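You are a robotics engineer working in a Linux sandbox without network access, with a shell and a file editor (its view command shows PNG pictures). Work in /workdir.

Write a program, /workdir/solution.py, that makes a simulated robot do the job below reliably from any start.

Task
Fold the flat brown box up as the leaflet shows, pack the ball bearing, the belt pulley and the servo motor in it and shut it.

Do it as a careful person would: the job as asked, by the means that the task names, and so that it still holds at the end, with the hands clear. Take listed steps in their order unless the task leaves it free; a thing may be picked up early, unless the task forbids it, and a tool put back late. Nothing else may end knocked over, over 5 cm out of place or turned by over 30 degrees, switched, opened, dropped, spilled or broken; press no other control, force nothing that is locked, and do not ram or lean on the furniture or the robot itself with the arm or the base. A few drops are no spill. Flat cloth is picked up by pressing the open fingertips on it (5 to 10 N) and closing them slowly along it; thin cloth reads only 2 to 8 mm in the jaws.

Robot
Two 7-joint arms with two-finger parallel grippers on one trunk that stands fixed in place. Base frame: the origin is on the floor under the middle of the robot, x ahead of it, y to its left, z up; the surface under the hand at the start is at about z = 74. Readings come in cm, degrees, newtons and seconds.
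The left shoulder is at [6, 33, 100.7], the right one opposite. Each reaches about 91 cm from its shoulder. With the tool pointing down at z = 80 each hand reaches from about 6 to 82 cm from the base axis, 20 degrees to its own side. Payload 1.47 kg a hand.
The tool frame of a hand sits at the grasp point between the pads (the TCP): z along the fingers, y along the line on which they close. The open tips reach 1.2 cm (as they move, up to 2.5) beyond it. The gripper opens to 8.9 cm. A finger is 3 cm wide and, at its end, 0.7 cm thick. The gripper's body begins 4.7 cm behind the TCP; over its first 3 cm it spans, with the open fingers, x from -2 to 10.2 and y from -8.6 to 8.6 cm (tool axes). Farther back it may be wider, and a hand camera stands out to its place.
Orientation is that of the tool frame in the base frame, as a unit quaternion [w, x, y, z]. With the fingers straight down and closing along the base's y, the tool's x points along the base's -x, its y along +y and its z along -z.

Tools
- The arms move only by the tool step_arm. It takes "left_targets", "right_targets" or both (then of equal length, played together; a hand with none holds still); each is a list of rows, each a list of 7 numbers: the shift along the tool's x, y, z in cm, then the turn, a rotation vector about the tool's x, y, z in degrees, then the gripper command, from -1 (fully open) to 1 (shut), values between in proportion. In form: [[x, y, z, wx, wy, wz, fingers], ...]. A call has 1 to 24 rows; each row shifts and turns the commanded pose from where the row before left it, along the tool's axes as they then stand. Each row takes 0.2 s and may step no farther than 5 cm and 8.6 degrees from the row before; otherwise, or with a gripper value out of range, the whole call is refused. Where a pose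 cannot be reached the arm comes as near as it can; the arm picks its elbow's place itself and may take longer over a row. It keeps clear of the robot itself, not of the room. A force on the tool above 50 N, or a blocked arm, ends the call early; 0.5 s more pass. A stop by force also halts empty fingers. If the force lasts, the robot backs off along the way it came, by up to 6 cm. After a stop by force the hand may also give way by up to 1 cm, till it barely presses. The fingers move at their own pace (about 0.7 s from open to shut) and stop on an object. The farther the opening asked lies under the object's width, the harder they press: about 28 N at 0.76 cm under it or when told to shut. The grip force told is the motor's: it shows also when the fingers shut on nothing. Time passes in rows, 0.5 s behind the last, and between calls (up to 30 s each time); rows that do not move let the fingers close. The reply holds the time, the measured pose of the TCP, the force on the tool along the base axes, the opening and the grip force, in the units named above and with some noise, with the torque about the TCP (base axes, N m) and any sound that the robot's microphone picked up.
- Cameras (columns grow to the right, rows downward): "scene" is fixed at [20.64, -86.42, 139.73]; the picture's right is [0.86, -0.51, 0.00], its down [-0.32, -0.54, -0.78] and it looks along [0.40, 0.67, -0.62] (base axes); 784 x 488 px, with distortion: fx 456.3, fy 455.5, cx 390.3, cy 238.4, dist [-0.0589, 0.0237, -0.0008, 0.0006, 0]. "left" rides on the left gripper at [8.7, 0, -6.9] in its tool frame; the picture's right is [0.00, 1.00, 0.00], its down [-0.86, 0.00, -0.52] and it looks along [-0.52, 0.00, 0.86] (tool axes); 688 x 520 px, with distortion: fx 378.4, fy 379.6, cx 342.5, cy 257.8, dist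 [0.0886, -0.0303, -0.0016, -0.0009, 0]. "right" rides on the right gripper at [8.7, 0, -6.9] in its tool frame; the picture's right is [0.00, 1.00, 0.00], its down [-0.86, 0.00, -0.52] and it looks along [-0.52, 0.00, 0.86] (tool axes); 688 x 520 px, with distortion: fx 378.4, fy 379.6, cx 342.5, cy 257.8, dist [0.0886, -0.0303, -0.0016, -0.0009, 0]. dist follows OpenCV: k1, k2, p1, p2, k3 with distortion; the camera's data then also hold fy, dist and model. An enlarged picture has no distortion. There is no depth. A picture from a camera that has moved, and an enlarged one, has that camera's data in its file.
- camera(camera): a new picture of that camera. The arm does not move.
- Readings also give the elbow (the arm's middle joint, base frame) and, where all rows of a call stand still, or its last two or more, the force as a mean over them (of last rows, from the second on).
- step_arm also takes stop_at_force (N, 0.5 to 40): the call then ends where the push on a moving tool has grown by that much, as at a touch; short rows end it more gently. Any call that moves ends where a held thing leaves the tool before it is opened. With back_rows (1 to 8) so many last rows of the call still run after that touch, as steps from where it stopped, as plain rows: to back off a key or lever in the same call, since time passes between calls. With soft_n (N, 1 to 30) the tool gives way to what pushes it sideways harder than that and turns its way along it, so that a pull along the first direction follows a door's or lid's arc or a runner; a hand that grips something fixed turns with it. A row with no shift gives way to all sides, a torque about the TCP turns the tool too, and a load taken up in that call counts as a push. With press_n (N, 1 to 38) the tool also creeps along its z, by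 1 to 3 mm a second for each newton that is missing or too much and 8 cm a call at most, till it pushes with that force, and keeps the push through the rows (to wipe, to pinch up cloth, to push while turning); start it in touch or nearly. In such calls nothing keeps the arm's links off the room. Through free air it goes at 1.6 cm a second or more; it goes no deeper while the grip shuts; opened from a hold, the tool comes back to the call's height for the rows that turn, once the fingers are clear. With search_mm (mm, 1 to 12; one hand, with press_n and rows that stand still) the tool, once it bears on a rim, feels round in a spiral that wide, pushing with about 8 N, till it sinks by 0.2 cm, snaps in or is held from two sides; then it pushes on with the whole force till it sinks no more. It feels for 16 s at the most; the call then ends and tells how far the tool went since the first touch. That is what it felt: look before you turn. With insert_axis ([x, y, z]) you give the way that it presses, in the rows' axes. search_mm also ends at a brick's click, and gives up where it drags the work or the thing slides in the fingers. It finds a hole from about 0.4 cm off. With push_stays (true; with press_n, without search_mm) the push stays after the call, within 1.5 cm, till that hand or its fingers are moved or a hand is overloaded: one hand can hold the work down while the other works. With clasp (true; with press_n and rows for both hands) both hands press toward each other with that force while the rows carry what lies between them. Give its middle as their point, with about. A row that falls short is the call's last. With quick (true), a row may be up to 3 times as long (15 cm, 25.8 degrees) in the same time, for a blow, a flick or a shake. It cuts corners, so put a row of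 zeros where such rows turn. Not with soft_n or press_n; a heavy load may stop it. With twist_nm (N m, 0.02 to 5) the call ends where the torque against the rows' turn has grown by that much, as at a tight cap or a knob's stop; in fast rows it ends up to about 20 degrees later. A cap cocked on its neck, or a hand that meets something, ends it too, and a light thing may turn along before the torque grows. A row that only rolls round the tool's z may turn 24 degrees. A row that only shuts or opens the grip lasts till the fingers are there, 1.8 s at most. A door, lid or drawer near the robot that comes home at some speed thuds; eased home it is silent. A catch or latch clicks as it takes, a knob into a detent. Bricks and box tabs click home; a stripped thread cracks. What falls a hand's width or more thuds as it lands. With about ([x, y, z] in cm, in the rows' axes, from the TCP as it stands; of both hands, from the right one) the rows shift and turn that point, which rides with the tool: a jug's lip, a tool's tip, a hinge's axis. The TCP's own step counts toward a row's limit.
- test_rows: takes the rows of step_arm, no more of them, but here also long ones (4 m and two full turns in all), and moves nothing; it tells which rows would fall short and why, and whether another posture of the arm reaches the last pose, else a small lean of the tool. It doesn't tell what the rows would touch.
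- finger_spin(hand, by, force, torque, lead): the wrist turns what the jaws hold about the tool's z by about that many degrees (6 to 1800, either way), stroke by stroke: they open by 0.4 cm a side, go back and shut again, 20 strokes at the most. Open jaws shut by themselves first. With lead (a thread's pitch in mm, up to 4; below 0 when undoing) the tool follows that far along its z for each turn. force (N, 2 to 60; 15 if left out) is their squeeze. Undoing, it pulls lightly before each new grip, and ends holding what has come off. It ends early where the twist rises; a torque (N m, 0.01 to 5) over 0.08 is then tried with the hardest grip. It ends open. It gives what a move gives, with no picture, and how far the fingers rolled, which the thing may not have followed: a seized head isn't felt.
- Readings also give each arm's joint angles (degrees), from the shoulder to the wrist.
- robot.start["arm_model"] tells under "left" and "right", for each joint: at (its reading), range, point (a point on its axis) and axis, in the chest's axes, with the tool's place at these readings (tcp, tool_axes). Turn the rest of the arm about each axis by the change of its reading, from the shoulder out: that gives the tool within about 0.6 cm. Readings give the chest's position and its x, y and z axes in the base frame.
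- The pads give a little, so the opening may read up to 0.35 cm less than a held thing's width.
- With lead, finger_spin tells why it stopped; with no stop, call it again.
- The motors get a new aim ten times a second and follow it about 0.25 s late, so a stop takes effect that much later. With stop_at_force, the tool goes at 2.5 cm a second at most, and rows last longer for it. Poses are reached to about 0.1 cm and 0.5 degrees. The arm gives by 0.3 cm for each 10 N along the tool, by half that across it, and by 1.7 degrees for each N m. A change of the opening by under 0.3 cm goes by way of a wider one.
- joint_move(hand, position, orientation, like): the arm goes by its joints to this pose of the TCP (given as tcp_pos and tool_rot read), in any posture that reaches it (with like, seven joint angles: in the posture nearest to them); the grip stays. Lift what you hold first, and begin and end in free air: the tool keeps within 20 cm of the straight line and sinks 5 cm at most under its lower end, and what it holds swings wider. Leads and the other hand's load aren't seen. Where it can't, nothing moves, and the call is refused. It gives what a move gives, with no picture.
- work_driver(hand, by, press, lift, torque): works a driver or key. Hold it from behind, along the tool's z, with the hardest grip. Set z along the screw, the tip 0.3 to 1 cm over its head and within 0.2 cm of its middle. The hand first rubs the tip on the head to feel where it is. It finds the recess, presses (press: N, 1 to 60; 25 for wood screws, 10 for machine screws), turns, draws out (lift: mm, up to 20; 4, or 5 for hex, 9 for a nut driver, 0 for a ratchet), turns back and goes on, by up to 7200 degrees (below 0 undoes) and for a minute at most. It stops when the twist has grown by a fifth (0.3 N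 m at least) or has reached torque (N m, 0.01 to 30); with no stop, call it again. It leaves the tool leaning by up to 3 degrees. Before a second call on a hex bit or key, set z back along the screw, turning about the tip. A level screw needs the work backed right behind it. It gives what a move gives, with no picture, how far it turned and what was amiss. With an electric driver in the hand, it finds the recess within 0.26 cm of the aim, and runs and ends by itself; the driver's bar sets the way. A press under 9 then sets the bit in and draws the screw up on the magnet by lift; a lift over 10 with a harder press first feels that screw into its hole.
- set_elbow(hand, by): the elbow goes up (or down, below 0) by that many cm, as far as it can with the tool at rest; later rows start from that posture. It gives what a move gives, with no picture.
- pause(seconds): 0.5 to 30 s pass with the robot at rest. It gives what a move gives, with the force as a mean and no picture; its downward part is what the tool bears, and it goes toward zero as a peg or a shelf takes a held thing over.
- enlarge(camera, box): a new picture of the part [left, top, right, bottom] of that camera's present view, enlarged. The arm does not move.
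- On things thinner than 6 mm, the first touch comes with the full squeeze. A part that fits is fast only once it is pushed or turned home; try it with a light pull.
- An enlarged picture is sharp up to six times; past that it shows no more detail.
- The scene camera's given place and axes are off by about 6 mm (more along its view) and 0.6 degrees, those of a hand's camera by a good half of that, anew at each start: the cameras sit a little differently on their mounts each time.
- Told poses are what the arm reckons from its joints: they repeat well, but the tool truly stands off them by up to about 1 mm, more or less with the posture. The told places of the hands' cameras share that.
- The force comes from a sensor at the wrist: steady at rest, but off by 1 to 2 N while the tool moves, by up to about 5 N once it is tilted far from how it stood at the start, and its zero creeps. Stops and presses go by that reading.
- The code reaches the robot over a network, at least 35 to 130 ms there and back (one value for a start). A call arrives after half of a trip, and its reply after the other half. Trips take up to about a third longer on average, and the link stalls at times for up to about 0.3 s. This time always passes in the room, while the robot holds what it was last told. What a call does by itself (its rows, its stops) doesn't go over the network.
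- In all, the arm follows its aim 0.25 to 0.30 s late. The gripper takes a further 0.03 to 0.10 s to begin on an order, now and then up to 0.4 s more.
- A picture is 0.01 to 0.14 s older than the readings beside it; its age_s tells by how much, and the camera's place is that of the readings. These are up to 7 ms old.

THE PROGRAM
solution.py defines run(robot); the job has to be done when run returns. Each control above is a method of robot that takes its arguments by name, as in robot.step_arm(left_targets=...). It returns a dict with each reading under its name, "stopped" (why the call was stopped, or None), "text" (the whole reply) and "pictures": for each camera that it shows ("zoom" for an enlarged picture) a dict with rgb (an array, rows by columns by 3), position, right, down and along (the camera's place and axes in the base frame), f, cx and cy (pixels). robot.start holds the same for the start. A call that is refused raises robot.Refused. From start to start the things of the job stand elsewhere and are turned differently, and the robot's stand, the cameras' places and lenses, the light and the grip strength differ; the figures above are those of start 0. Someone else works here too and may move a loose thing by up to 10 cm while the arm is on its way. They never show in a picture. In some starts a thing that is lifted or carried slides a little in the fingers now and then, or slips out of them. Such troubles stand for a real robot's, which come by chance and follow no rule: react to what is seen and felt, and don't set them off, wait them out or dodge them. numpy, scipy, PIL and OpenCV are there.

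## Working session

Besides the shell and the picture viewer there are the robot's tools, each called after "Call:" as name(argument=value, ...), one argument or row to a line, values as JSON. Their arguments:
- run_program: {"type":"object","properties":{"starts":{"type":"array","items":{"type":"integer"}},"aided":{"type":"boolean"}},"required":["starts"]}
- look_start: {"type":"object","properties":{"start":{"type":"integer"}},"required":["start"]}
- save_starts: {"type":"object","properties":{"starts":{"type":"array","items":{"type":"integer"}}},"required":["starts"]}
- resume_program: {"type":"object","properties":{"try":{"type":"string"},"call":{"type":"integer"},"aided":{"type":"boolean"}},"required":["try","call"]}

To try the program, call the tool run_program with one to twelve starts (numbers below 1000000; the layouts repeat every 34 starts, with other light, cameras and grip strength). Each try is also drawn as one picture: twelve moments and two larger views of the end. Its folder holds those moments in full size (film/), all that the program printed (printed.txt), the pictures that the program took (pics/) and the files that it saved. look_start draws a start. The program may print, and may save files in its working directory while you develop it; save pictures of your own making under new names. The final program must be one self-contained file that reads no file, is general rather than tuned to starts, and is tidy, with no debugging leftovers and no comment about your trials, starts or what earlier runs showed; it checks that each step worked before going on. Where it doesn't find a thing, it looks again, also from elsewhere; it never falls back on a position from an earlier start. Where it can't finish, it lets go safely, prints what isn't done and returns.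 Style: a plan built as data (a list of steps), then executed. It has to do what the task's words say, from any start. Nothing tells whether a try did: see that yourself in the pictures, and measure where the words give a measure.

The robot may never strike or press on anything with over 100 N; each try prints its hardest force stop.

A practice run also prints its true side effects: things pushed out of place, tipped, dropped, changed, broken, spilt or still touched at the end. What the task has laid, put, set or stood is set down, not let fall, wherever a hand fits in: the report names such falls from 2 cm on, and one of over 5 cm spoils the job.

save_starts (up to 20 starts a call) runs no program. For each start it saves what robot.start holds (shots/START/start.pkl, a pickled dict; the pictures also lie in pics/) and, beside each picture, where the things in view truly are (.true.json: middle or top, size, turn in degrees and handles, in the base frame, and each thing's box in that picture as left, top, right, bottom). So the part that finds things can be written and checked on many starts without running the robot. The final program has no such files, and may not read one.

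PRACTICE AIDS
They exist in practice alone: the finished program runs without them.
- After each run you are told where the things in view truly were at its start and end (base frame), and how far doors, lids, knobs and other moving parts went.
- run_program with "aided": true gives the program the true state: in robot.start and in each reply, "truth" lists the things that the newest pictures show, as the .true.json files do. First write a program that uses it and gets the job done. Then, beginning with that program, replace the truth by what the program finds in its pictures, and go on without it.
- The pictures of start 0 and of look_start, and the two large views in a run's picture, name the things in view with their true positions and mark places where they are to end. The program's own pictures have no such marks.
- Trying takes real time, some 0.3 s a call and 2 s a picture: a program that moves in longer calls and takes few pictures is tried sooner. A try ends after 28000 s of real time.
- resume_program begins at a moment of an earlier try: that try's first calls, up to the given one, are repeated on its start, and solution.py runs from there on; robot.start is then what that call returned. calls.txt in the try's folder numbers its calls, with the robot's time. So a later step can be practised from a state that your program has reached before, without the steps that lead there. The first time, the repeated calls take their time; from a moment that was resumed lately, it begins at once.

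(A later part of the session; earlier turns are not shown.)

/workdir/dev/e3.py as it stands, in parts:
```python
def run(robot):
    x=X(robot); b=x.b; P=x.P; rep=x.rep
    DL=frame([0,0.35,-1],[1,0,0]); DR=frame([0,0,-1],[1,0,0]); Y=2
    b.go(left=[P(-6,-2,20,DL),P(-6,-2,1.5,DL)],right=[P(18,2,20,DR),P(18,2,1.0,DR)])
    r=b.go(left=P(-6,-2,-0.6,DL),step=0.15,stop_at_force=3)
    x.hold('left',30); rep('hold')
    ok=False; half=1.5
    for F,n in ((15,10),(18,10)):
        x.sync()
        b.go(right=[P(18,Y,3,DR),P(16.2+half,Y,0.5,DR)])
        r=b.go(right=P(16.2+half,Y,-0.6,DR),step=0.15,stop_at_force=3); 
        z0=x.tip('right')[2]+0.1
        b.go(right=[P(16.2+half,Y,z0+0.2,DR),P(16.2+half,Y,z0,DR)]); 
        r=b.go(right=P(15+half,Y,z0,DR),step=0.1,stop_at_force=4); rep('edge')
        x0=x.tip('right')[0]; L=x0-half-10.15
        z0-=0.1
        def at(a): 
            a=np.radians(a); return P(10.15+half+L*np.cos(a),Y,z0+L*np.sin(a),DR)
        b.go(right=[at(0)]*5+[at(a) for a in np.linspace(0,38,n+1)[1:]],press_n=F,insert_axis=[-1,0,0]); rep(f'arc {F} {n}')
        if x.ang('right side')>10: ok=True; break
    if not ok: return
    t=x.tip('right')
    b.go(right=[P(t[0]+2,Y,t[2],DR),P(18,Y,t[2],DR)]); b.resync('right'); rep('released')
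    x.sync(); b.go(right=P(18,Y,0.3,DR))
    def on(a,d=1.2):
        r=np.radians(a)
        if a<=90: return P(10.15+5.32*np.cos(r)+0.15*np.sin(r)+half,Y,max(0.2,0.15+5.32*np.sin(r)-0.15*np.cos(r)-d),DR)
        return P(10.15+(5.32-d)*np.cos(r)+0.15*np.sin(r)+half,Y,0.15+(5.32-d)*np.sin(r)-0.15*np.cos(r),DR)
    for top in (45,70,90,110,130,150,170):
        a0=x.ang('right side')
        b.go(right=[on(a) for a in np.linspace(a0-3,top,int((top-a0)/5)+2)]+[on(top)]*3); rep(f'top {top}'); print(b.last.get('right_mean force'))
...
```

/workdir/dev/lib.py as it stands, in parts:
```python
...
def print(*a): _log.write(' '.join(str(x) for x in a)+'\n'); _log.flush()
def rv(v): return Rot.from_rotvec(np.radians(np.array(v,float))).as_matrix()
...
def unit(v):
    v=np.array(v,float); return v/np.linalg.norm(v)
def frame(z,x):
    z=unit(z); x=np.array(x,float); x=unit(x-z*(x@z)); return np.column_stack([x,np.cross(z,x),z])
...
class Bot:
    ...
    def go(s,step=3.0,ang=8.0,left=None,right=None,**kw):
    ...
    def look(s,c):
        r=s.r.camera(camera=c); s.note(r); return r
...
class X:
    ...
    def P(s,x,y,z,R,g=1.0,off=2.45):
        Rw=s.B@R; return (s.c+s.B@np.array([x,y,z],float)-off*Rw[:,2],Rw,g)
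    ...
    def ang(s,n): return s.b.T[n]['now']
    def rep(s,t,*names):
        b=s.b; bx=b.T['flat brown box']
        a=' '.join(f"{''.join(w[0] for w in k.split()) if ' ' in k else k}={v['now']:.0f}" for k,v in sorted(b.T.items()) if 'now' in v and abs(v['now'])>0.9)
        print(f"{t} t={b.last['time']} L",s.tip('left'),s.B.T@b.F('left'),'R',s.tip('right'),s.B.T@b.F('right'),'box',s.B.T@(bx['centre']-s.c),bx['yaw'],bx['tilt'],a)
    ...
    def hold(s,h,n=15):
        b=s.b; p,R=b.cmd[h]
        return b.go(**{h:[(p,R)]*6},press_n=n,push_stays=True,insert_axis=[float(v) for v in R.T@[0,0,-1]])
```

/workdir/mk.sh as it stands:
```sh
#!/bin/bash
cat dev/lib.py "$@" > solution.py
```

```bash
cd /workdir; ./lg | sed 's/L \[[^]]*\] \[[^]]*\]//' | grep -v '^\['
```

```text
/workdir/runs/013_start4/
hold t=9.6  R [18.07  1.99  1.03] [0. 0. 0.] box [-0.31  0.18  0.1 ] 175.0 0 
edge t=16.3  R [16.88  2.05  0.14] [-0.02  0.2  -0.3 ] box [-0.1  -0.01  0.1 ] 175.0 0 
  STOP stopped in row 7 (left hand): the force on the tool passed its limit at 50 
arc 15 10 t=18.2  R [16.42  2.1   0.03] [-0.18 -0.22  0.  ] box [-0.62  0.15  0.1 ] 176.0 0 
edge t=25.2  R [16.66  2.09  0.09] [-0.21  0.09 -0.1 ] box [-0.4  -0.03  0.1 ] 176.0 0 
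arc 18 10 t=28.8  R [7.7  1.97 3.08] [-0.2  -0.01  0.  ] box [-3.12  0.18  0.2 ] 174.0 0 
```

```bash
cd /workdir; cat > dev/top.py <<'E'
import pickle,numpy as np,cv2,json
def proj(cam,P):
    d=P-np.array(cam['position']); z=d@np.array(cam['along']); x=d@np.array(cam['right'])/z; y=d@np.array(cam['down'])/z
    k1,k2,p1,p2,k3=cam.get('dist',np.zeros(5)); r=x*x+y*y; f=1+k1*r+k2*r*r+k3*r**3
    u=cam['f']*(x*f+2*p1*x*y+p2*(r+2*x*x))+cam['cx']; v=cam.get('fy',cam['f'])*(y*f+p1*(r+2*y*y)+2*p2*x*y)+cam['cy']
    bad=(z<=1)|(r>1.6); u[bad]=-9; return u,v
def top(cam,x0=25,x1=105,y0=-75,y1=45,s=2.5,z=74):
    X,Y=np.meshgrid(np.arange(x1,x0,-1/s),np.arange(y1,y0,-1/s),indexing='ij')
    u,v=proj(cam,np.stack([X,Y,0*X+z],-1))
    return cv2.remap(cam['rgb'],u.astype('f4'),v.astype('f4'),cv2.INTER_LINEAR)
if __name__=='__main__':
    T=[]
    for s in range(35):
        d=pickle.load(open(f'shots/{s%34}/start.pkl','rb')); im=top(d['pictures']['scene'])
        for x in (40,60,80,100): cv2.line(im,(0,int((105-x)*2.5)),(6,int((105-x)*2.5)),(255,0,0),2)
        cv2.line(im,(112,190),(112,200),(255,0,0),2)
        cv2.putText(im,str(s),(8,14),0,0.5,(255,0,0),1); T.append(im)
    cv2.imwrite('v/a.png',np.vstack([np.hstack(T[i*5:i*5+5]) for i in range(7)])[:,:,::-1])
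E
python3 dev/top.py
```

```text
(no output)
```

View /workdir/v/a.png

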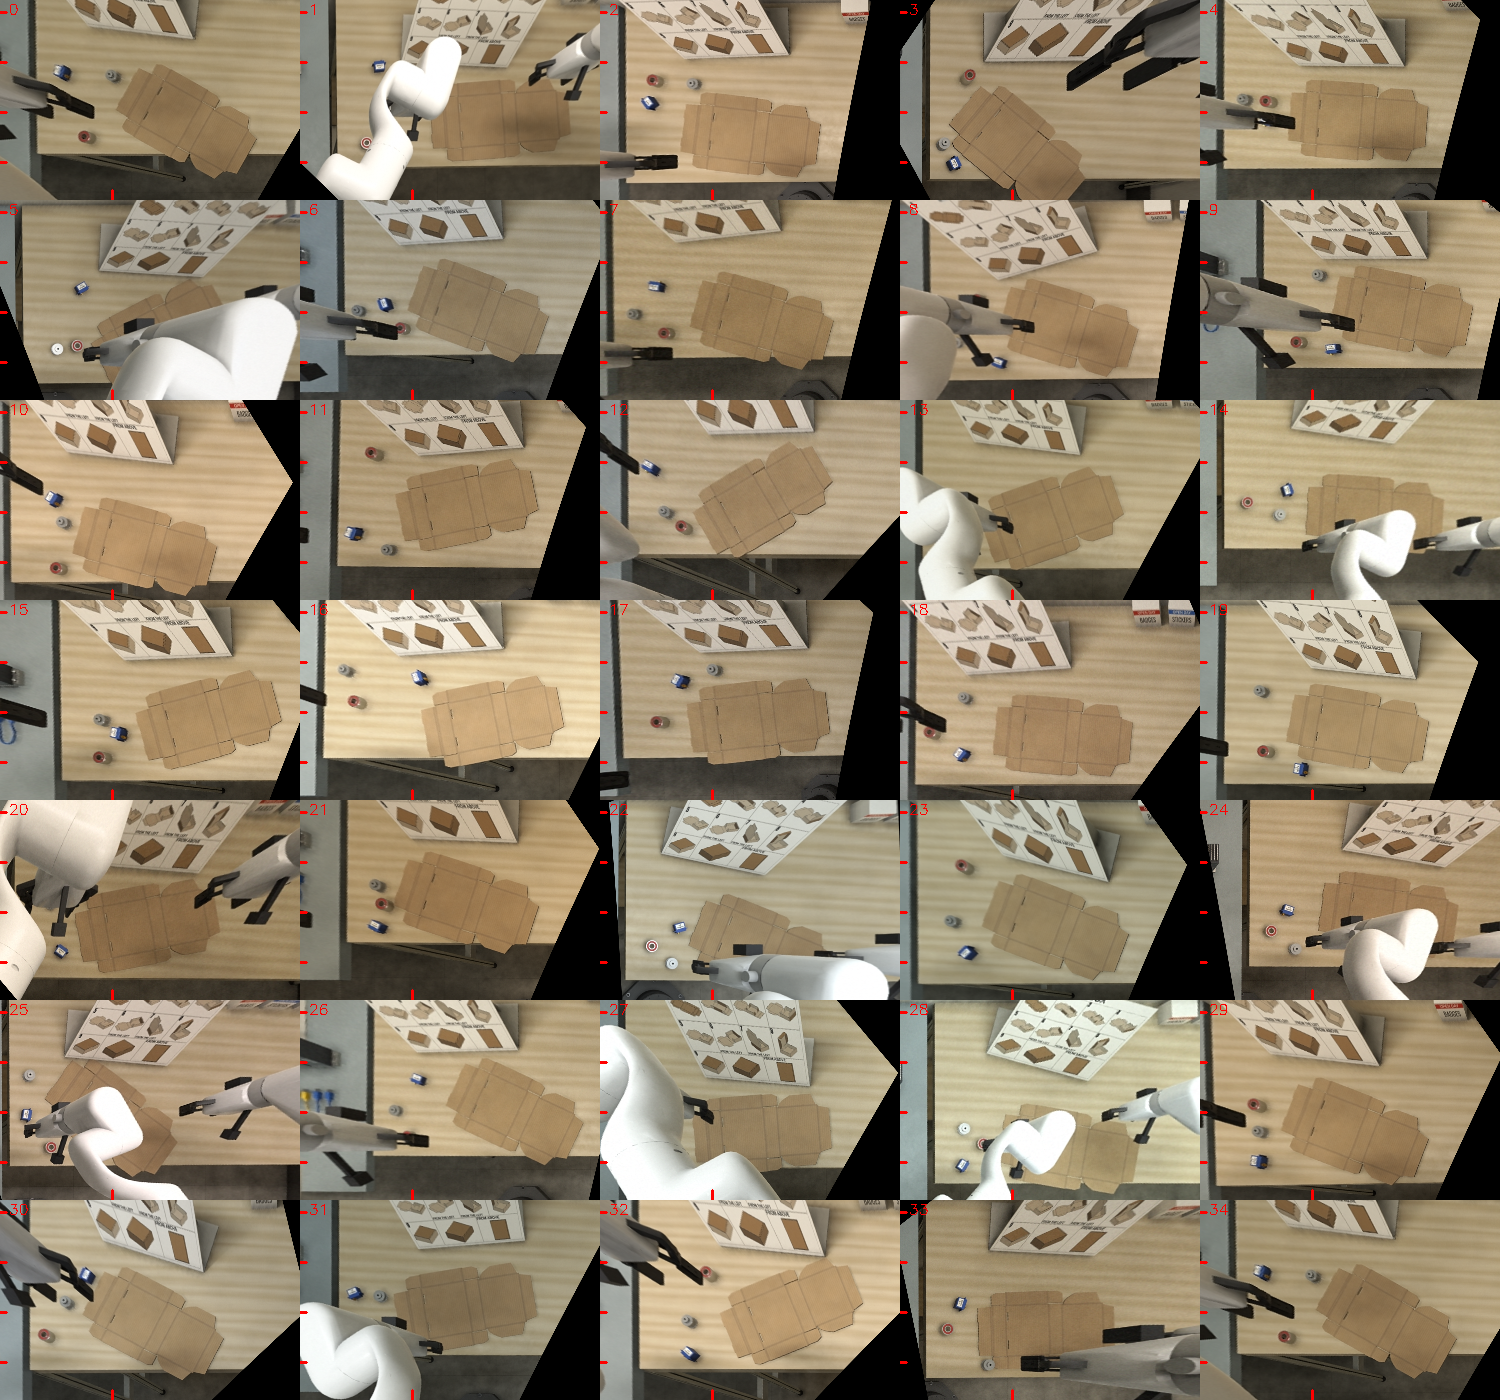

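```bash
cd /workdir; python3 - <<'E'
s=open('dev/e3.py').read()
a=s.index("        b.go(right=[at(0)]*5"); e=s.index("        if x.ang('right side')>10")
s=s[:a]+"""        b.go(right=[P(x0,Y,z0-0.1,DR)]*2); z0-=0.05
        L-=F; b.go(right=[at(0)]*2); rep('pre')
        b.go(right=[at(a) for a in np.linspace(0,45,n+1)[1:]]); rep(f'arc {F} {n}')
"""+s[e:]
s=s.replace("((15,10),(18,10))","((0.9,9),(1.1,9))").replace("x.hold('left',30)","x.hold('left',22)")
s=s.replace("b.go(right=[P(t[0]+2,Y,t[2],DR),P(18,Y,t[2],DR)])","b.go(right=[P(18,Y,t[2],DR)])")
open('dev/e3.py','w').write(s)
E
./mk.sh dev/e3.py
```

```text
(no output)
```

Call:
run_program(
  starts=[4],
  aided=true,
)

```text
start 4: the program ran to its end; ended at 110 s after 42 calls; force stops 0; side effects: spares box is still touched; spares box right side is still touched; picture: runs/014_start4/film.png
truly, at the start (base frame, cm): flat brown box middle [57.1, -11.5, 74.1], turned 176.0 degrees; ball bearing middle [64.2, 15.6, 74.9], turned -74.0 degrees; flat brown box inside top [57.1, -11.7, 74.3], turned 176.0 degrees; belt pulley middle [65.1, 25.3, 74.9], turned 76.0 degrees; servo motor middle [56.3, 15.7, 74.9], turned 77.0 degrees; flat brown box back wall middle [56.2, -22.8, 74.1], turned to -0.0 degrees (shut 90.0, open 0.0); flat brown box right back ear middle [43.5, -21.7, 74.1], turned to 0.0 degrees (shut 90.0, open 0.0); flat brown box right side middle [44.3, -10.5, 74.1], turned to 0.0 degrees (shut 90.0, open 0.0); flat brown box lid middle [55.4, -33.6, 74.1], turned to 0.0 degrees (shut 90.0, open 0.0); flat brown box right lid wing middle [43.6, -33.0, 74.1], turned to 0.0 degrees (shut 90.0, open 0.0); flat brown box left back ear middle [69.0, -23.7, 74.1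], turned to 0.0 degrees (shut 90.0, open 0.0); flat brown box front wall middle [57.9, -0.2, 74.1], turned to -0.0 degrees (shut 90.0, open 0.0); flat brown box right front ear middle [45.2, 0.7, 74.1], turned to -0.0 degrees (shut 90.0, open 0.0); flat brown box left side middle [69.9, -12.5, 74.1], turned to 0.0 degrees (shut 90.0, open 0.0); flat brown box wall top middle [58.2, 2.8, 74.1], turned to -0.0 degrees (shut 90.0, open 0.0); flat brown box left lid wing middle [67.1, -34.8, 74.1], turned to 0.0 degrees (shut 90.0, open 0.0)
truly, at the end (base frame, cm): flat brown box middle [58.2, -11.8, 74.1], turned 177.0 degrees; ball bearing middle [64.2, 15.6, 74.9], turned -74.0 degrees; flat brown box inside top [58.2, -12.0, 74.3], turned 177.0 degrees; belt pulley middle [65.1, 25.3, 74.9], turned 76.0 degrees; servo motor middle [56.3, 15.7, 74.9], turned 77.0 degrees; flat brown box right side middle [49.4, -11.3, 76.4], turned to 120.7 degrees (shut 90.0, open 0.0); flat brown box left side middle [71.0, -12.6, 74.2], turned to 0.2 degrees (shut 90.0, open 0.0); flat brown box right back ear middle [47.2, -21.8, 77.4], turned to -38.1 degrees (shut 90.0, open 0.0); flat brown box front wall middle [58.9, -0.5, 74.2], turned to 0.1 degrees (shut 90.0, open 0.0); flat brown box left front ear middle [71.7, -1.3, 74.2], turned to 0.2 degrees (shut 90.0, open 0.0); flat brown box right front ear middle [48.5, -0.6, 77.4], turned to -38.1 degrees (shut 90.0, open 0.0); flat brown box wall top middle [59.1, 2.5, 74.2], turned to -0.0 degrees (shut 90.0, open 0.0); flat brown box back wall middle [57.5, -23.1, 74.2], turned to 0.1 degrees (shut 90.0, open 0.0); flat brown box inner wall middle [59.3, 5.4, 74.2], turned to -0.0 degrees (shut 90.0, open 0.0); flat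 brown box left back ear middle [70.3, -23.8, 74.2], turned to 0.1 degrees (shut 90.0, open 0.0); flat brown box right lid wing middle [45.1, -33.5, 74.2], turned to -0.0 degrees (shut 90.0, open 0.0)
truly, parts that move: flat brown box back wall turns from 90 (shut) to 0 (open) degrees: -0 at the start, -0 to 0.1 on the way, 0.1 at the end; flat brown box right back ear turns from 90 (shut) to 0 (open) degrees: 0 at the start, -77.1 to 0.1 on the way, -38.1 at the end; flat brown box right side turns from 90 (shut) to 0 (open) degrees: 0 at the start, 0 to 160.8 on the way, 120.7 at the end; flat brown box lid turns from 90 (shut) to 0 (open) degrees: 0 at the start, 0 to 0 on the way, 0 at the end; flat brown box right lid wing turns from 90 (shut) to 0 (open) degrees: 0 at the start, 0 to 0 on the way, -0 at the end; flat brown box left back ear turns from 90 (shut) to 0 (open) degrees: 0 at the start, 0 to 0.1 on the way, 0.1 at the end; flat brown box front wall turns from 90 (shut) to 0 (open) degrees: -0 at the start, -0 to 0.1 on the way, 0.1 at the end; flat brown box right front ear turns from 90 (shut) to 0 (open) degrees: -0 at the start, -77.1 to -0 on the way, -38.1 at the end
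```

```bash
cd /workdir; ./lg | sed '7,$s/L \[[^]]*\] \[[^]]*\]//' | grep -v '^\['
```

```text
/workdir/runs/014_start4/
hold t=9.6 L [-6.31 -1.79  0.4 ] [ 8.37 -3.52 22.1 ] R [18.05  1.95  1.  ] [-0.01  0.1   0.1 ] box [-0.21  0.09  0.1 ] 175.0 0 
edge t=16.2 L [-6.2  -1.94  0.41] [ 5.47 -1.73 20.6 ] R [16.83  2.03  0.09] [-0.13  0.29 -0.2 ] box [-0.11  0.09  0.1 ] 175.0 0 
pre t=18.3 L [-6.36 -1.95  0.41] [ 3.62 -1.19 20.4 ] R [16.62  1.92  0.  ] [11.72  2.63 10.1 ] box [-0.31  0.07  0.1 ] 175.0 0 
arc 0.9 9 t=20.7 L [-6.65 -1.96  0.39] [-1.82  0.14 20.9 ] R [14.75  1.91  2.94] [-0.19 -0.12  0.  ] box [-0.71  0.14  0.1 ] 176.0 0 rs=6
edge t=27.4 L [-5.96 -2.    0.39] [-2.02  0.26 21.1 ] R [16.96  2.02  0.06] [ 0.19  0.21 -0.2 ] box [0.  0.  0.1] 176.0 0 rs=6
pre t=29.5  R [16.89  1.97 -0.01] [18.66  2.71 12.6 ] box [0.  0.  0.1] 176.0 0 rs=6
arc 1.1 9 t=32.0  R [15.48  2.07  2.87] [16.05  4.13  7.8 ] box [-0.3  -0.02  0.1 ] 176.0 0 rs=40
released t=34.0  R [18.    2.01  2.92] [-0.11  0.09  0.  ] box [-0.3  -0.02  0.1 ] 176.0 0 rs=15
top 45 t=37.5  R [15.84  1.97  2.47] [ 5.16  0.76 -0.8 ] box [0.  0.  0.1] 176.0 0 rs=40
  -10 t=39.3  R [16.27  1.99  1.8 ] [4.56 0.72 0.7 ] box [0.  0.  0.1] 176.0 0 rs=31
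  released t=42.1  R [16.89  1.97  0.15] [-0.21  0.09  0.2 ] box [0.  0.  0.1] 176.0 0 rs=13
top 70 t=46.0  R [13.83  1.94  3.88] [4.38 0.41 2.1 ] box [0.  0.  0.1] 176.0 0 rs=68
  -10 t=47.8  R [14.55  1.92  3.41] [ 2.82 -0.2   0.7 ] box [0.  0.  0.1] 176.0 0 rs=59
  released t=50.6  R [16.69  2.01  0.64] [-0.11  0.09  0.2 ] box [0.1  0.01 0.1 ] 176.0 0 rs=33
top 90 t=54.5  R [11.96  1.92  4.26] [3.07 0.52 1.1 ] box [0.1  0.01 0.1 ] 176.0 0 rs=89
  -10 t=56.3  R [12.78  1.99  4.13] [ 2.43 -0.33  0.7 ] box [0.1  0.01 0.1 ] 176.0 0 rs=80
  released t=59.1  R [15.81  1.98  2.2 ] [-0.32  0.28  0.  ] box [0.1  0.01 0.1 ] 176.0 0 rs=45
15s t=74.7  R [15.8   1.98  2.2 ] [-0.11  0.19  0.2 ] box [0.1  0.01 0.1 ] 176.0 0 rs=45
top 110 t=78.9  R [10.52  1.93  4.06] [ 3.67 -0.85  0.7 ] box [0.1  0.01 0.1 ] 176.0 0 rs=109
  -10 t=80.7  R [11.12  1.96  4.18] [ 2.42 -0.23  0.2 ] box [0.1  0.01 0.1 ] 176.0 0 rs=100
  released t=83.6  R [14.51  1.99  3.46] [ 0.61 -0.16  0.2 ] box [0.1  0.01 0.1 ] 176.0 0 rs=60
top 130 t=88.0  R [9.23 1.95 3.34] [3.46 0.64 1.4 ] box [0.1  0.01 0.1 ] 177.0 0 rs=130
  -10 t=89.8  R [9.8  1.96 3.76] [2.09 0.15 1.1 ] box [0.1  0.01 0.1 ] 177.0 0 rs=120
  released t=92.7  R [12.78  2.02  4.14] [0.86 0.66 0.  ] box [0.1  0.01 0.1 ] 177.0 0 rs=80
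top 150 t=96.9  R [8.42 1.96 2.57] [9.72 2.89 8.4 ] box [0.1  0.01 0.1 ] 177.0 0 rbe=-23 rfe=-23 rs=145
  -10 t=98.7  R [8.64 1.93 2.96] [3.04 0.91 2.3 ] box [0.1  0.01 0.1 ] 177.0 0 rbe=-14 rfe=-14 rs=140
  released t=101.5  R [11.08  2.    4.21] [ 1.31 -0.11  0.1 ] box [0.1  0.01 0.1 ] 177.0 0 rbe=-8 rfe=-8 rs=101
top 170 t=105.8  R [7.81 1.95 1.62] [11.78  4.93 15.9 ] box [0.1  0.01 0.1 ] 177.0 0 rbe=-77 rfe=-77 rs=161
  -10 t=107.6  R [7.87 1.94 1.86] [4.73 1.23 4.8 ] box [0.1  0.01 0.1 ] 177.0 0 rbe=-70 rfe=-70 rs=158
  released t=110.4  R [9.73 1.95 3.79] [1.45 0.8  0.5 ] box [0.1  0.01 0.1 ] 177.0 0 rbe=-38 rfe=-38 rs=121
```

```bash
cd /workdir; cat > dev/outline.py <<'E'
import sys; sys.path.insert(0,'dev')
from top import *
s=24; X,Y=np.meshgrid(np.arange(-17,17,1/s)+.5/s,np.arange(-22,37,1/s)+.5/s,indexing='ij')
ims=[]
for st in range(34):
    d=pickle.load(open(f'shots/{st}/start.pkl','rb'))
    for c in ('right','left','scene'):
        T={t['name']:t for t in json.load(open(f'shots/{st}/pics/000_{c}.true.json'))['things']}
        if 'flat brown box' not in T: continue
        b=T['flat brown box']; ax=np.array(T['flat brown box right side']['axis']) if 'flat brown box right side' in T else None
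        a=np.radians(b['yaw'])
        P=np.stack([b['centre'][0]+X*np.cos(a)-Y*np.sin(a),b['centre'][1]+X*np.sin(a)+Y*np.cos(a),0*X+74.3],-1)
        u,v=proj(d['pictures'][c],P)
        im=cv2.remap(d['pictures'][c]['rgb'],u.astype('f4'),v.astype('f4'),cv2.INTER_CUBIC)
        ims.append((st,c,im))
pickle.dump([i for i in ims if i[1]=='right' and i[0] in (4,7,8,13,17,18,27,33,2,20)],open('v/ims.pkl','wb'))
best=sorted(ims,key=lambda i:-(i[1]=='right')*(i[2].max(-1)>60).mean())[:6]
print([(b[0],b[1]) for b in best])
im=best[0][2].copy()
for x in range(-16,17,2):
    cv2.line(im,(0,(x+17)*s),(12,(x+17)*s),(255,0,0),1); cv2.putText(im,str(x),(14,(x+17)*s+4),0,0.4,(255,0,0),1)
for y in range(-20,37,2):
    cv2.line(im,((y+22)*s,0),((y+22)*s,12),(255,0,0),1); cv2.putText(im,str(y),((y+22)*s-6,24),0,0.4,(255,0,0),1)
cv2.imwrite('v/a.png',im[:,:,::-1])
E
python3 dev/outline.py
cat > dev/e5.py <<'E'
def run(robot):
    x=X(robot); b=x.b; P=x.P
    D=frame([0,0,-1],[1,0,0])@rv([0,-20,0])
    b.go(left=(np.array([40,35,105.]),b.cmd['left'][1],-1))
    for y in (-13,2,16,28):
        for xx in (7,-7):
            R=x.B@frame([0,0,-1],[1,0,0])@rv([0,12,0])
            cam=R@np.array([8.7,0,-6.9]); al=R@np.array([-0.52,0,0.86]); up=R@np.array([-0.86,0,-0.52])
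            tgt=x.c+x.B@np.array([xx,y,0.]); p=tgt-24*unit(al-0.25*up)-cam
            b.go(right=[(p,R,-1.0)]*3); b.look('right')
E
./mk.sh dev/e5.py
```

```text
[(23, 'right'), (19, 'right'), (6, 'right'), (2, 'right'), (18, 'right'), (21, 'right')]
```

Call:
run_program(
  starts=[33],
  aided=true,
)

```text
start 33: the program ran to its end; ended at 21 s after 17 calls; force stops 0; side effects: none; picture: runs/015_start33/film.png
truly, at the start (base frame, cm): flat brown box middle [51.9, -5.7, 74.1], turned -178.0 degrees; ball bearing middle [52.3, 27.3, 74.9], turned -26.0 degrees; flat brown box inside top [51.9, -5.9, 74.3], turned -178.0 degrees; belt pulley middle [38.0, 10.6, 74.9], turned 73.0 degrees; servo motor middle [62.3, 21.6, 74.9], turned 162.0 degrees; flat brown box right back ear middle [39.4, -17.4, 74.1], turned to 0.0 degrees (shut 90.0, open 0.0); flat brown box right side middle [39.1, -6.2, 74.1], turned to 0.0 degrees (shut 90.0, open 0.0); flat brown box back wall middle [52.2, -17.1, 74.1], turned to -0.0 degrees (shut 90.0, open 0.0); flat brown box right lid wing middle [40.8, -28.6, 74.1], turned to 0.0 degrees (shut 90.0, open 0.0); flat brown box lid middle [52.6, -27.9, 74.1], turned to 0.0 degrees (shut 90.0, open 0.0); flat brown box right front ear middle [38.7, 5.1, 74.1], turned to -0.0 degrees (shut 90.0, open 0.0); flat brown box front wall middle [51.5, 5.6, 74.1], turned to -0.0 degrees (shut 90.0, open 0.0); flat brown box left back ear middle [65.0, -16.6, 74.1], turned to 0.0 degrees (shut 90.0, open 0.0); flat brown box left side middle [64.7, -5.3, 74.1], turned to 0.0 degrees (shut 90.0, open 0.0); flat brown box wall top middle [51.4, 8.6, 74.1], turned to -0.0 degrees (shut 90.0, open 0.0);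 flat brown box inner wall middle [51.3, 11.5, 74.1], turned to -0.0 degrees (shut 90.0, open 0.0)
truly, at the end (base frame, cm): flat brown box middle [51.9, -5.7, 74.1], turned -178.0 degrees; ball bearing middle [52.3, 27.3, 74.9], turned -26.0 degrees; flat brown box inside top [51.9, -5.9, 74.3], turned -178.0 degrees; belt pulley middle [38.0, 10.6, 74.9], turned 73.0 degrees; servo motor middle [62.3, 21.6, 74.9], turned 162.0 degrees; flat brown box left lid wing middle [64.4, -27.8, 74.1], turned to 0.0 degrees (shut 90.0, open 0.0); flat brown box lid flap middle [52.9, -38.2, 74.1], turned to 0.0 degrees (shut 90.0, open 0.0); flat brown box lid middle [52.6, -27.9, 74.1], turned to 0.0 degrees (shut 90.0, open 0.0); flat brown box left back ear middle [65.0, -16.6, 74.1], turned to 0.0 degrees (shut 90.0, open 0.0); flat brown box back wall middle [52.2, -17.1, 74.1], turned to -0.0 degrees (shut 90.0, open 0.0); flat brown box left side middle [64.7, -5.3, 74.1], turned to 0.0 degrees (shut 90.0, open 0.0); box leaflet middle [92.1, -11.5, 87.3], turned -93.0 degrees; blue plug middle [57.6, 52.6, 74.7], turned -93.0 degrees; flat brown box right side middle [39.1, -6.2, 74.1], turned to 0.0 degrees (shut 90.0, open 0.0); flat brown box inner wall middle [51.3, 11.5, 74.1], turned to -0.0 degrees (shut 90.0, open 0.0); flat brown box left front ear middle [64.3, 5.9, 74.1], turned to -0.0 degrees (shut 90.0, open 0.0)
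truly, parts that move: flat brown box right back ear turns from 90 (shut) to 0 (open) degrees: 0 at the start, 0 to 0 on the way, 0 at the end; flat brown box right side turns from 90 (shut) to 0 (open) degrees: 0 at the start, 0 to 0 on the way, 0 at the end; flat brown box back wall turns from 90 (shut) to 0 (open) degrees: -0 at the start, -0 to -0 on the way, -0 at the end; flat brown box right lid wing turns from 90 (shut) to 0 (open) degrees: 0 at the start, 0 to 0 on the way, 0 at the end; flat brown box lid turns from 90 (shut) to 0 (open) degrees: 0 at the start, 0 to 0 on the way, 0 at the end; flat brown box right front ear turns from 90 (shut) to 0 (open) degrees: -0 at the start, -0 to -0 on the way, -0 at the end; flat brown box front wall turns from 90 (shut) to 0 (open) degrees: -0 at the start, -0 to -0 on the way, -0 at the end; flat brown box left back ear turns from 90 (shut) to 0 (open) degrees: 0 at the start, 0 to 0 on the way, 0 at the end
```

```bash
cd /workdir; ls; ls dev; cat dev/lib.py; cat mk.sh lg
```

```text
dev
geo.py
lg
mk.sh
pics
runs
shots
solution.py
start0
summ.py
v
e1.py
e2.py
e3.py
e4.py
e5.py
lib.py
outline.py
top.py
import numpy as np, time, json
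from scipy.spatial.transform import Rotation as Rot
np.set_printoptions(precision=2,suppress=True,linewidth=200)
_log=open('log.txt','w')
def print(*a): _log.write(' '.join(str(x) for x in a)+'\n'); _log.flush()
def rv(v): return Rot.from_rotvec(np.radians(np.array(v,float))).as_matrix()
def q2R(q): return Rot.from_quat([q[1],q[2],q[3],q[0]]).as_matrix()
def R2q(R):
    q=Rot.from_matrix(R).as_quat(); return [float(q[3]),float(q[0]),float(q[1]),float(q[2])]
def unit(v):
    v=np.array(v,float); return v/np.linalg.norm(v)
def frame(z,x):
    z=unit(z); x=np.array(x,float); x=unit(x-z*(x@z)); return np.column_stack([x,np.cross(z,x),z])
def tipz(w):
    s=np.clip((w/2-0.85)/5.5,-1,1); return 5.5*np.sqrt(1-s*s)-3.0
def gcmd(w): return float(np.clip(1-2*w/8.9,-1,1))
class Bot:
    def __init__(s,robot):
        s.r=robot; s.last=robot.start; s.cmd={}; s.g={}; s.T={}
        for h in ('left','right'):
            s.cmd[h]=s.meas(h); s.g[h]=gcmd(s.last[h+'_width']) if s.last[h+'_width']>0.5 else 1.0
            if s.g[h]<-0.97: s.g[h]=-1.0
        s.note(robot.start)
    def note(s,r):
        t=r.get('truth')
        if t:
            s.raw=t
            if isinstance(t,dict): t=t.get('things',[])
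            for x in t: s.T[x['name'].replace('flat brown box ','')]=x
    def meas(s,h): return np.array(s.last[h+'_tcp_pos'],float),q2R(s.last[h+'_tool_rot'])
    def F(s,h): return np.array(s.last[h+'_wrist_force'])
    def rows(s,paths,step=3.0,ang=8.0):
        n=max(len(p) for p in paths.values()); out={h:[] for h in paths}; poses={h:[] for h in paths}
        cur={h:s.cmd[h] for h in paths}; g=dict(s.g)
        for i in range(n):
            tg={h:(p[min(i,len(p)-1)]) for h,p in paths.items()}
            k=1
            for h,t in tg.items():
                k=max(k,int(np.ceil(np.linalg.norm(t[0]-cur[h][0])/step-1e-6)),int(np.ceil(np.degrees(Rot.from_matrix(cur[h][1].T@t[1]).magnitude())/ang-1e-6)))
            for h,t in tg.items():
                if len(t)>2 and t[2] is not None: g[h]=t[2]
                p0,R0=cur[h]; w=Rot.from_matrix(R0.T@t[1]).as_rotvec(degrees=True)/k; d=(t[0]-p0)/k
                for j in range(k):
                    p,R=cur[h]
                    out[h].append([float(v) for v in (*(R.T@d),*w,g[h])]); cur[h]=(p+d,R@rv(w)); poses[h].append(cur[h])
        return out,poses
    def go(s,step=3.0,ang=8.0,left=None,right=None,**kw):
        paths={h:(p if isinstance(p,list) else [p]) for h,p in (('left',left),('right',right)) if p is not None}
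        rows,poses=s.rows(paths,step,ang); n=len(next(iter(rows.values())))
        for i in range(0,n,24):
            r=s.r.step_arm(**{h+'_targets':v[i:i+24] for h,v in rows.items()},**kw); s.last=r; s.note(r)
            for h in rows:
                j=min(i+24,n)-1; s.g[h]=rows[h][j][6]; s.cmd[h]=poses[h][j]
                if r['stopped'] or 'press_n' in kw or 'out of reach' in r['text']: s.cmd[h]=s.meas(h)
            if 'out of reach' in r['text']: print('  REACH',[l for l in r['text'].split('\n') if 'reach' in l])
            if r['stopped']: print('  STOP',r['stopped'][:75]); break
        return r
    def resync(s,h):
        s.last=s.r.pause(seconds=0.5); s.note(s.last); s.cmd[h]=s.meas(h)
    def look(s,c):
        r=s.r.camera(camera=c); s.note(r); return r
    def box(s):
        b=s.T['flat brown box']; return np.array([*b['centre'][:2],74.0]),rv([0,0,b['yaw']])
    def angles(s):
        b=s.T['flat brown box']
        return f"box {b['centre']} {b['yaw']} t{b['tilt']} "+' '.join(f"{''.join(w[0] for w in k.split()) if ' ' in k else k}={v['now']:.0f}" for k,v in sorted(s.T.items()) if 'now' in v)
class X:
    """experiment helper in the box frame"""
    def __init__(s,robot):
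        s.b=Bot(robot); s.c,s.B=s.b.box(); s.robot=robot
    def sync(s): s.c,s.B=s.b.box()
    def P(s,x,y,z,R,g=1.0,off=2.45):
        Rw=s.B@R; return (s.c+s.B@np.array([x,y,z],float)-off*Rw[:,2],Rw,g)
    def tip(s,h,off=2.45):
        p,R=s.b.meas(h); return s.B.T@(p+off*R[:,2]-s.c)
    def ang(s,n): return s.b.T[n]['now']
    def rep(s,t,*names):
        b=s.b; bx=b.T['flat brown box']
        a=' '.join(f"{''.join(w[0] for w in k.split()) if ' ' in k else k}={v['now']:.0f}" for k,v in sorted(b.T.items()) if 'now' in v and abs(v['now'])>0.9)
        print(f"{t} t={b.last['time']} L",s.tip('left'),s.B.T@b.F('left'),'R',s.tip('right'),s.B.T@b.F('right'),'box',s.B.T@(bx['centre']-s.c),bx['yaw'],bx['tilt'],a)
    def wait(s,t):
        s.b.last=s.robot.pause(seconds=t); s.b.note(s.b.last)
    def hold(s,h,n=15):
        b=s.b; p,R=b.cmd[h]
        return b.go(**{h:[(p,R)]*6},press_n=n,push_stays=True,insert_axis=[float(v) for v in R.T@[0,0,-1]])
#!/bin/bash
cat dev/lib.py "$@" > solution.py
#!/bin/bash
d=$(ls -d /workdir/runs/*/ | tail -${1:-1} | head -1); echo $d; cat $(find $d -name log.txt) | grep -v 'STOP.*as much'
```

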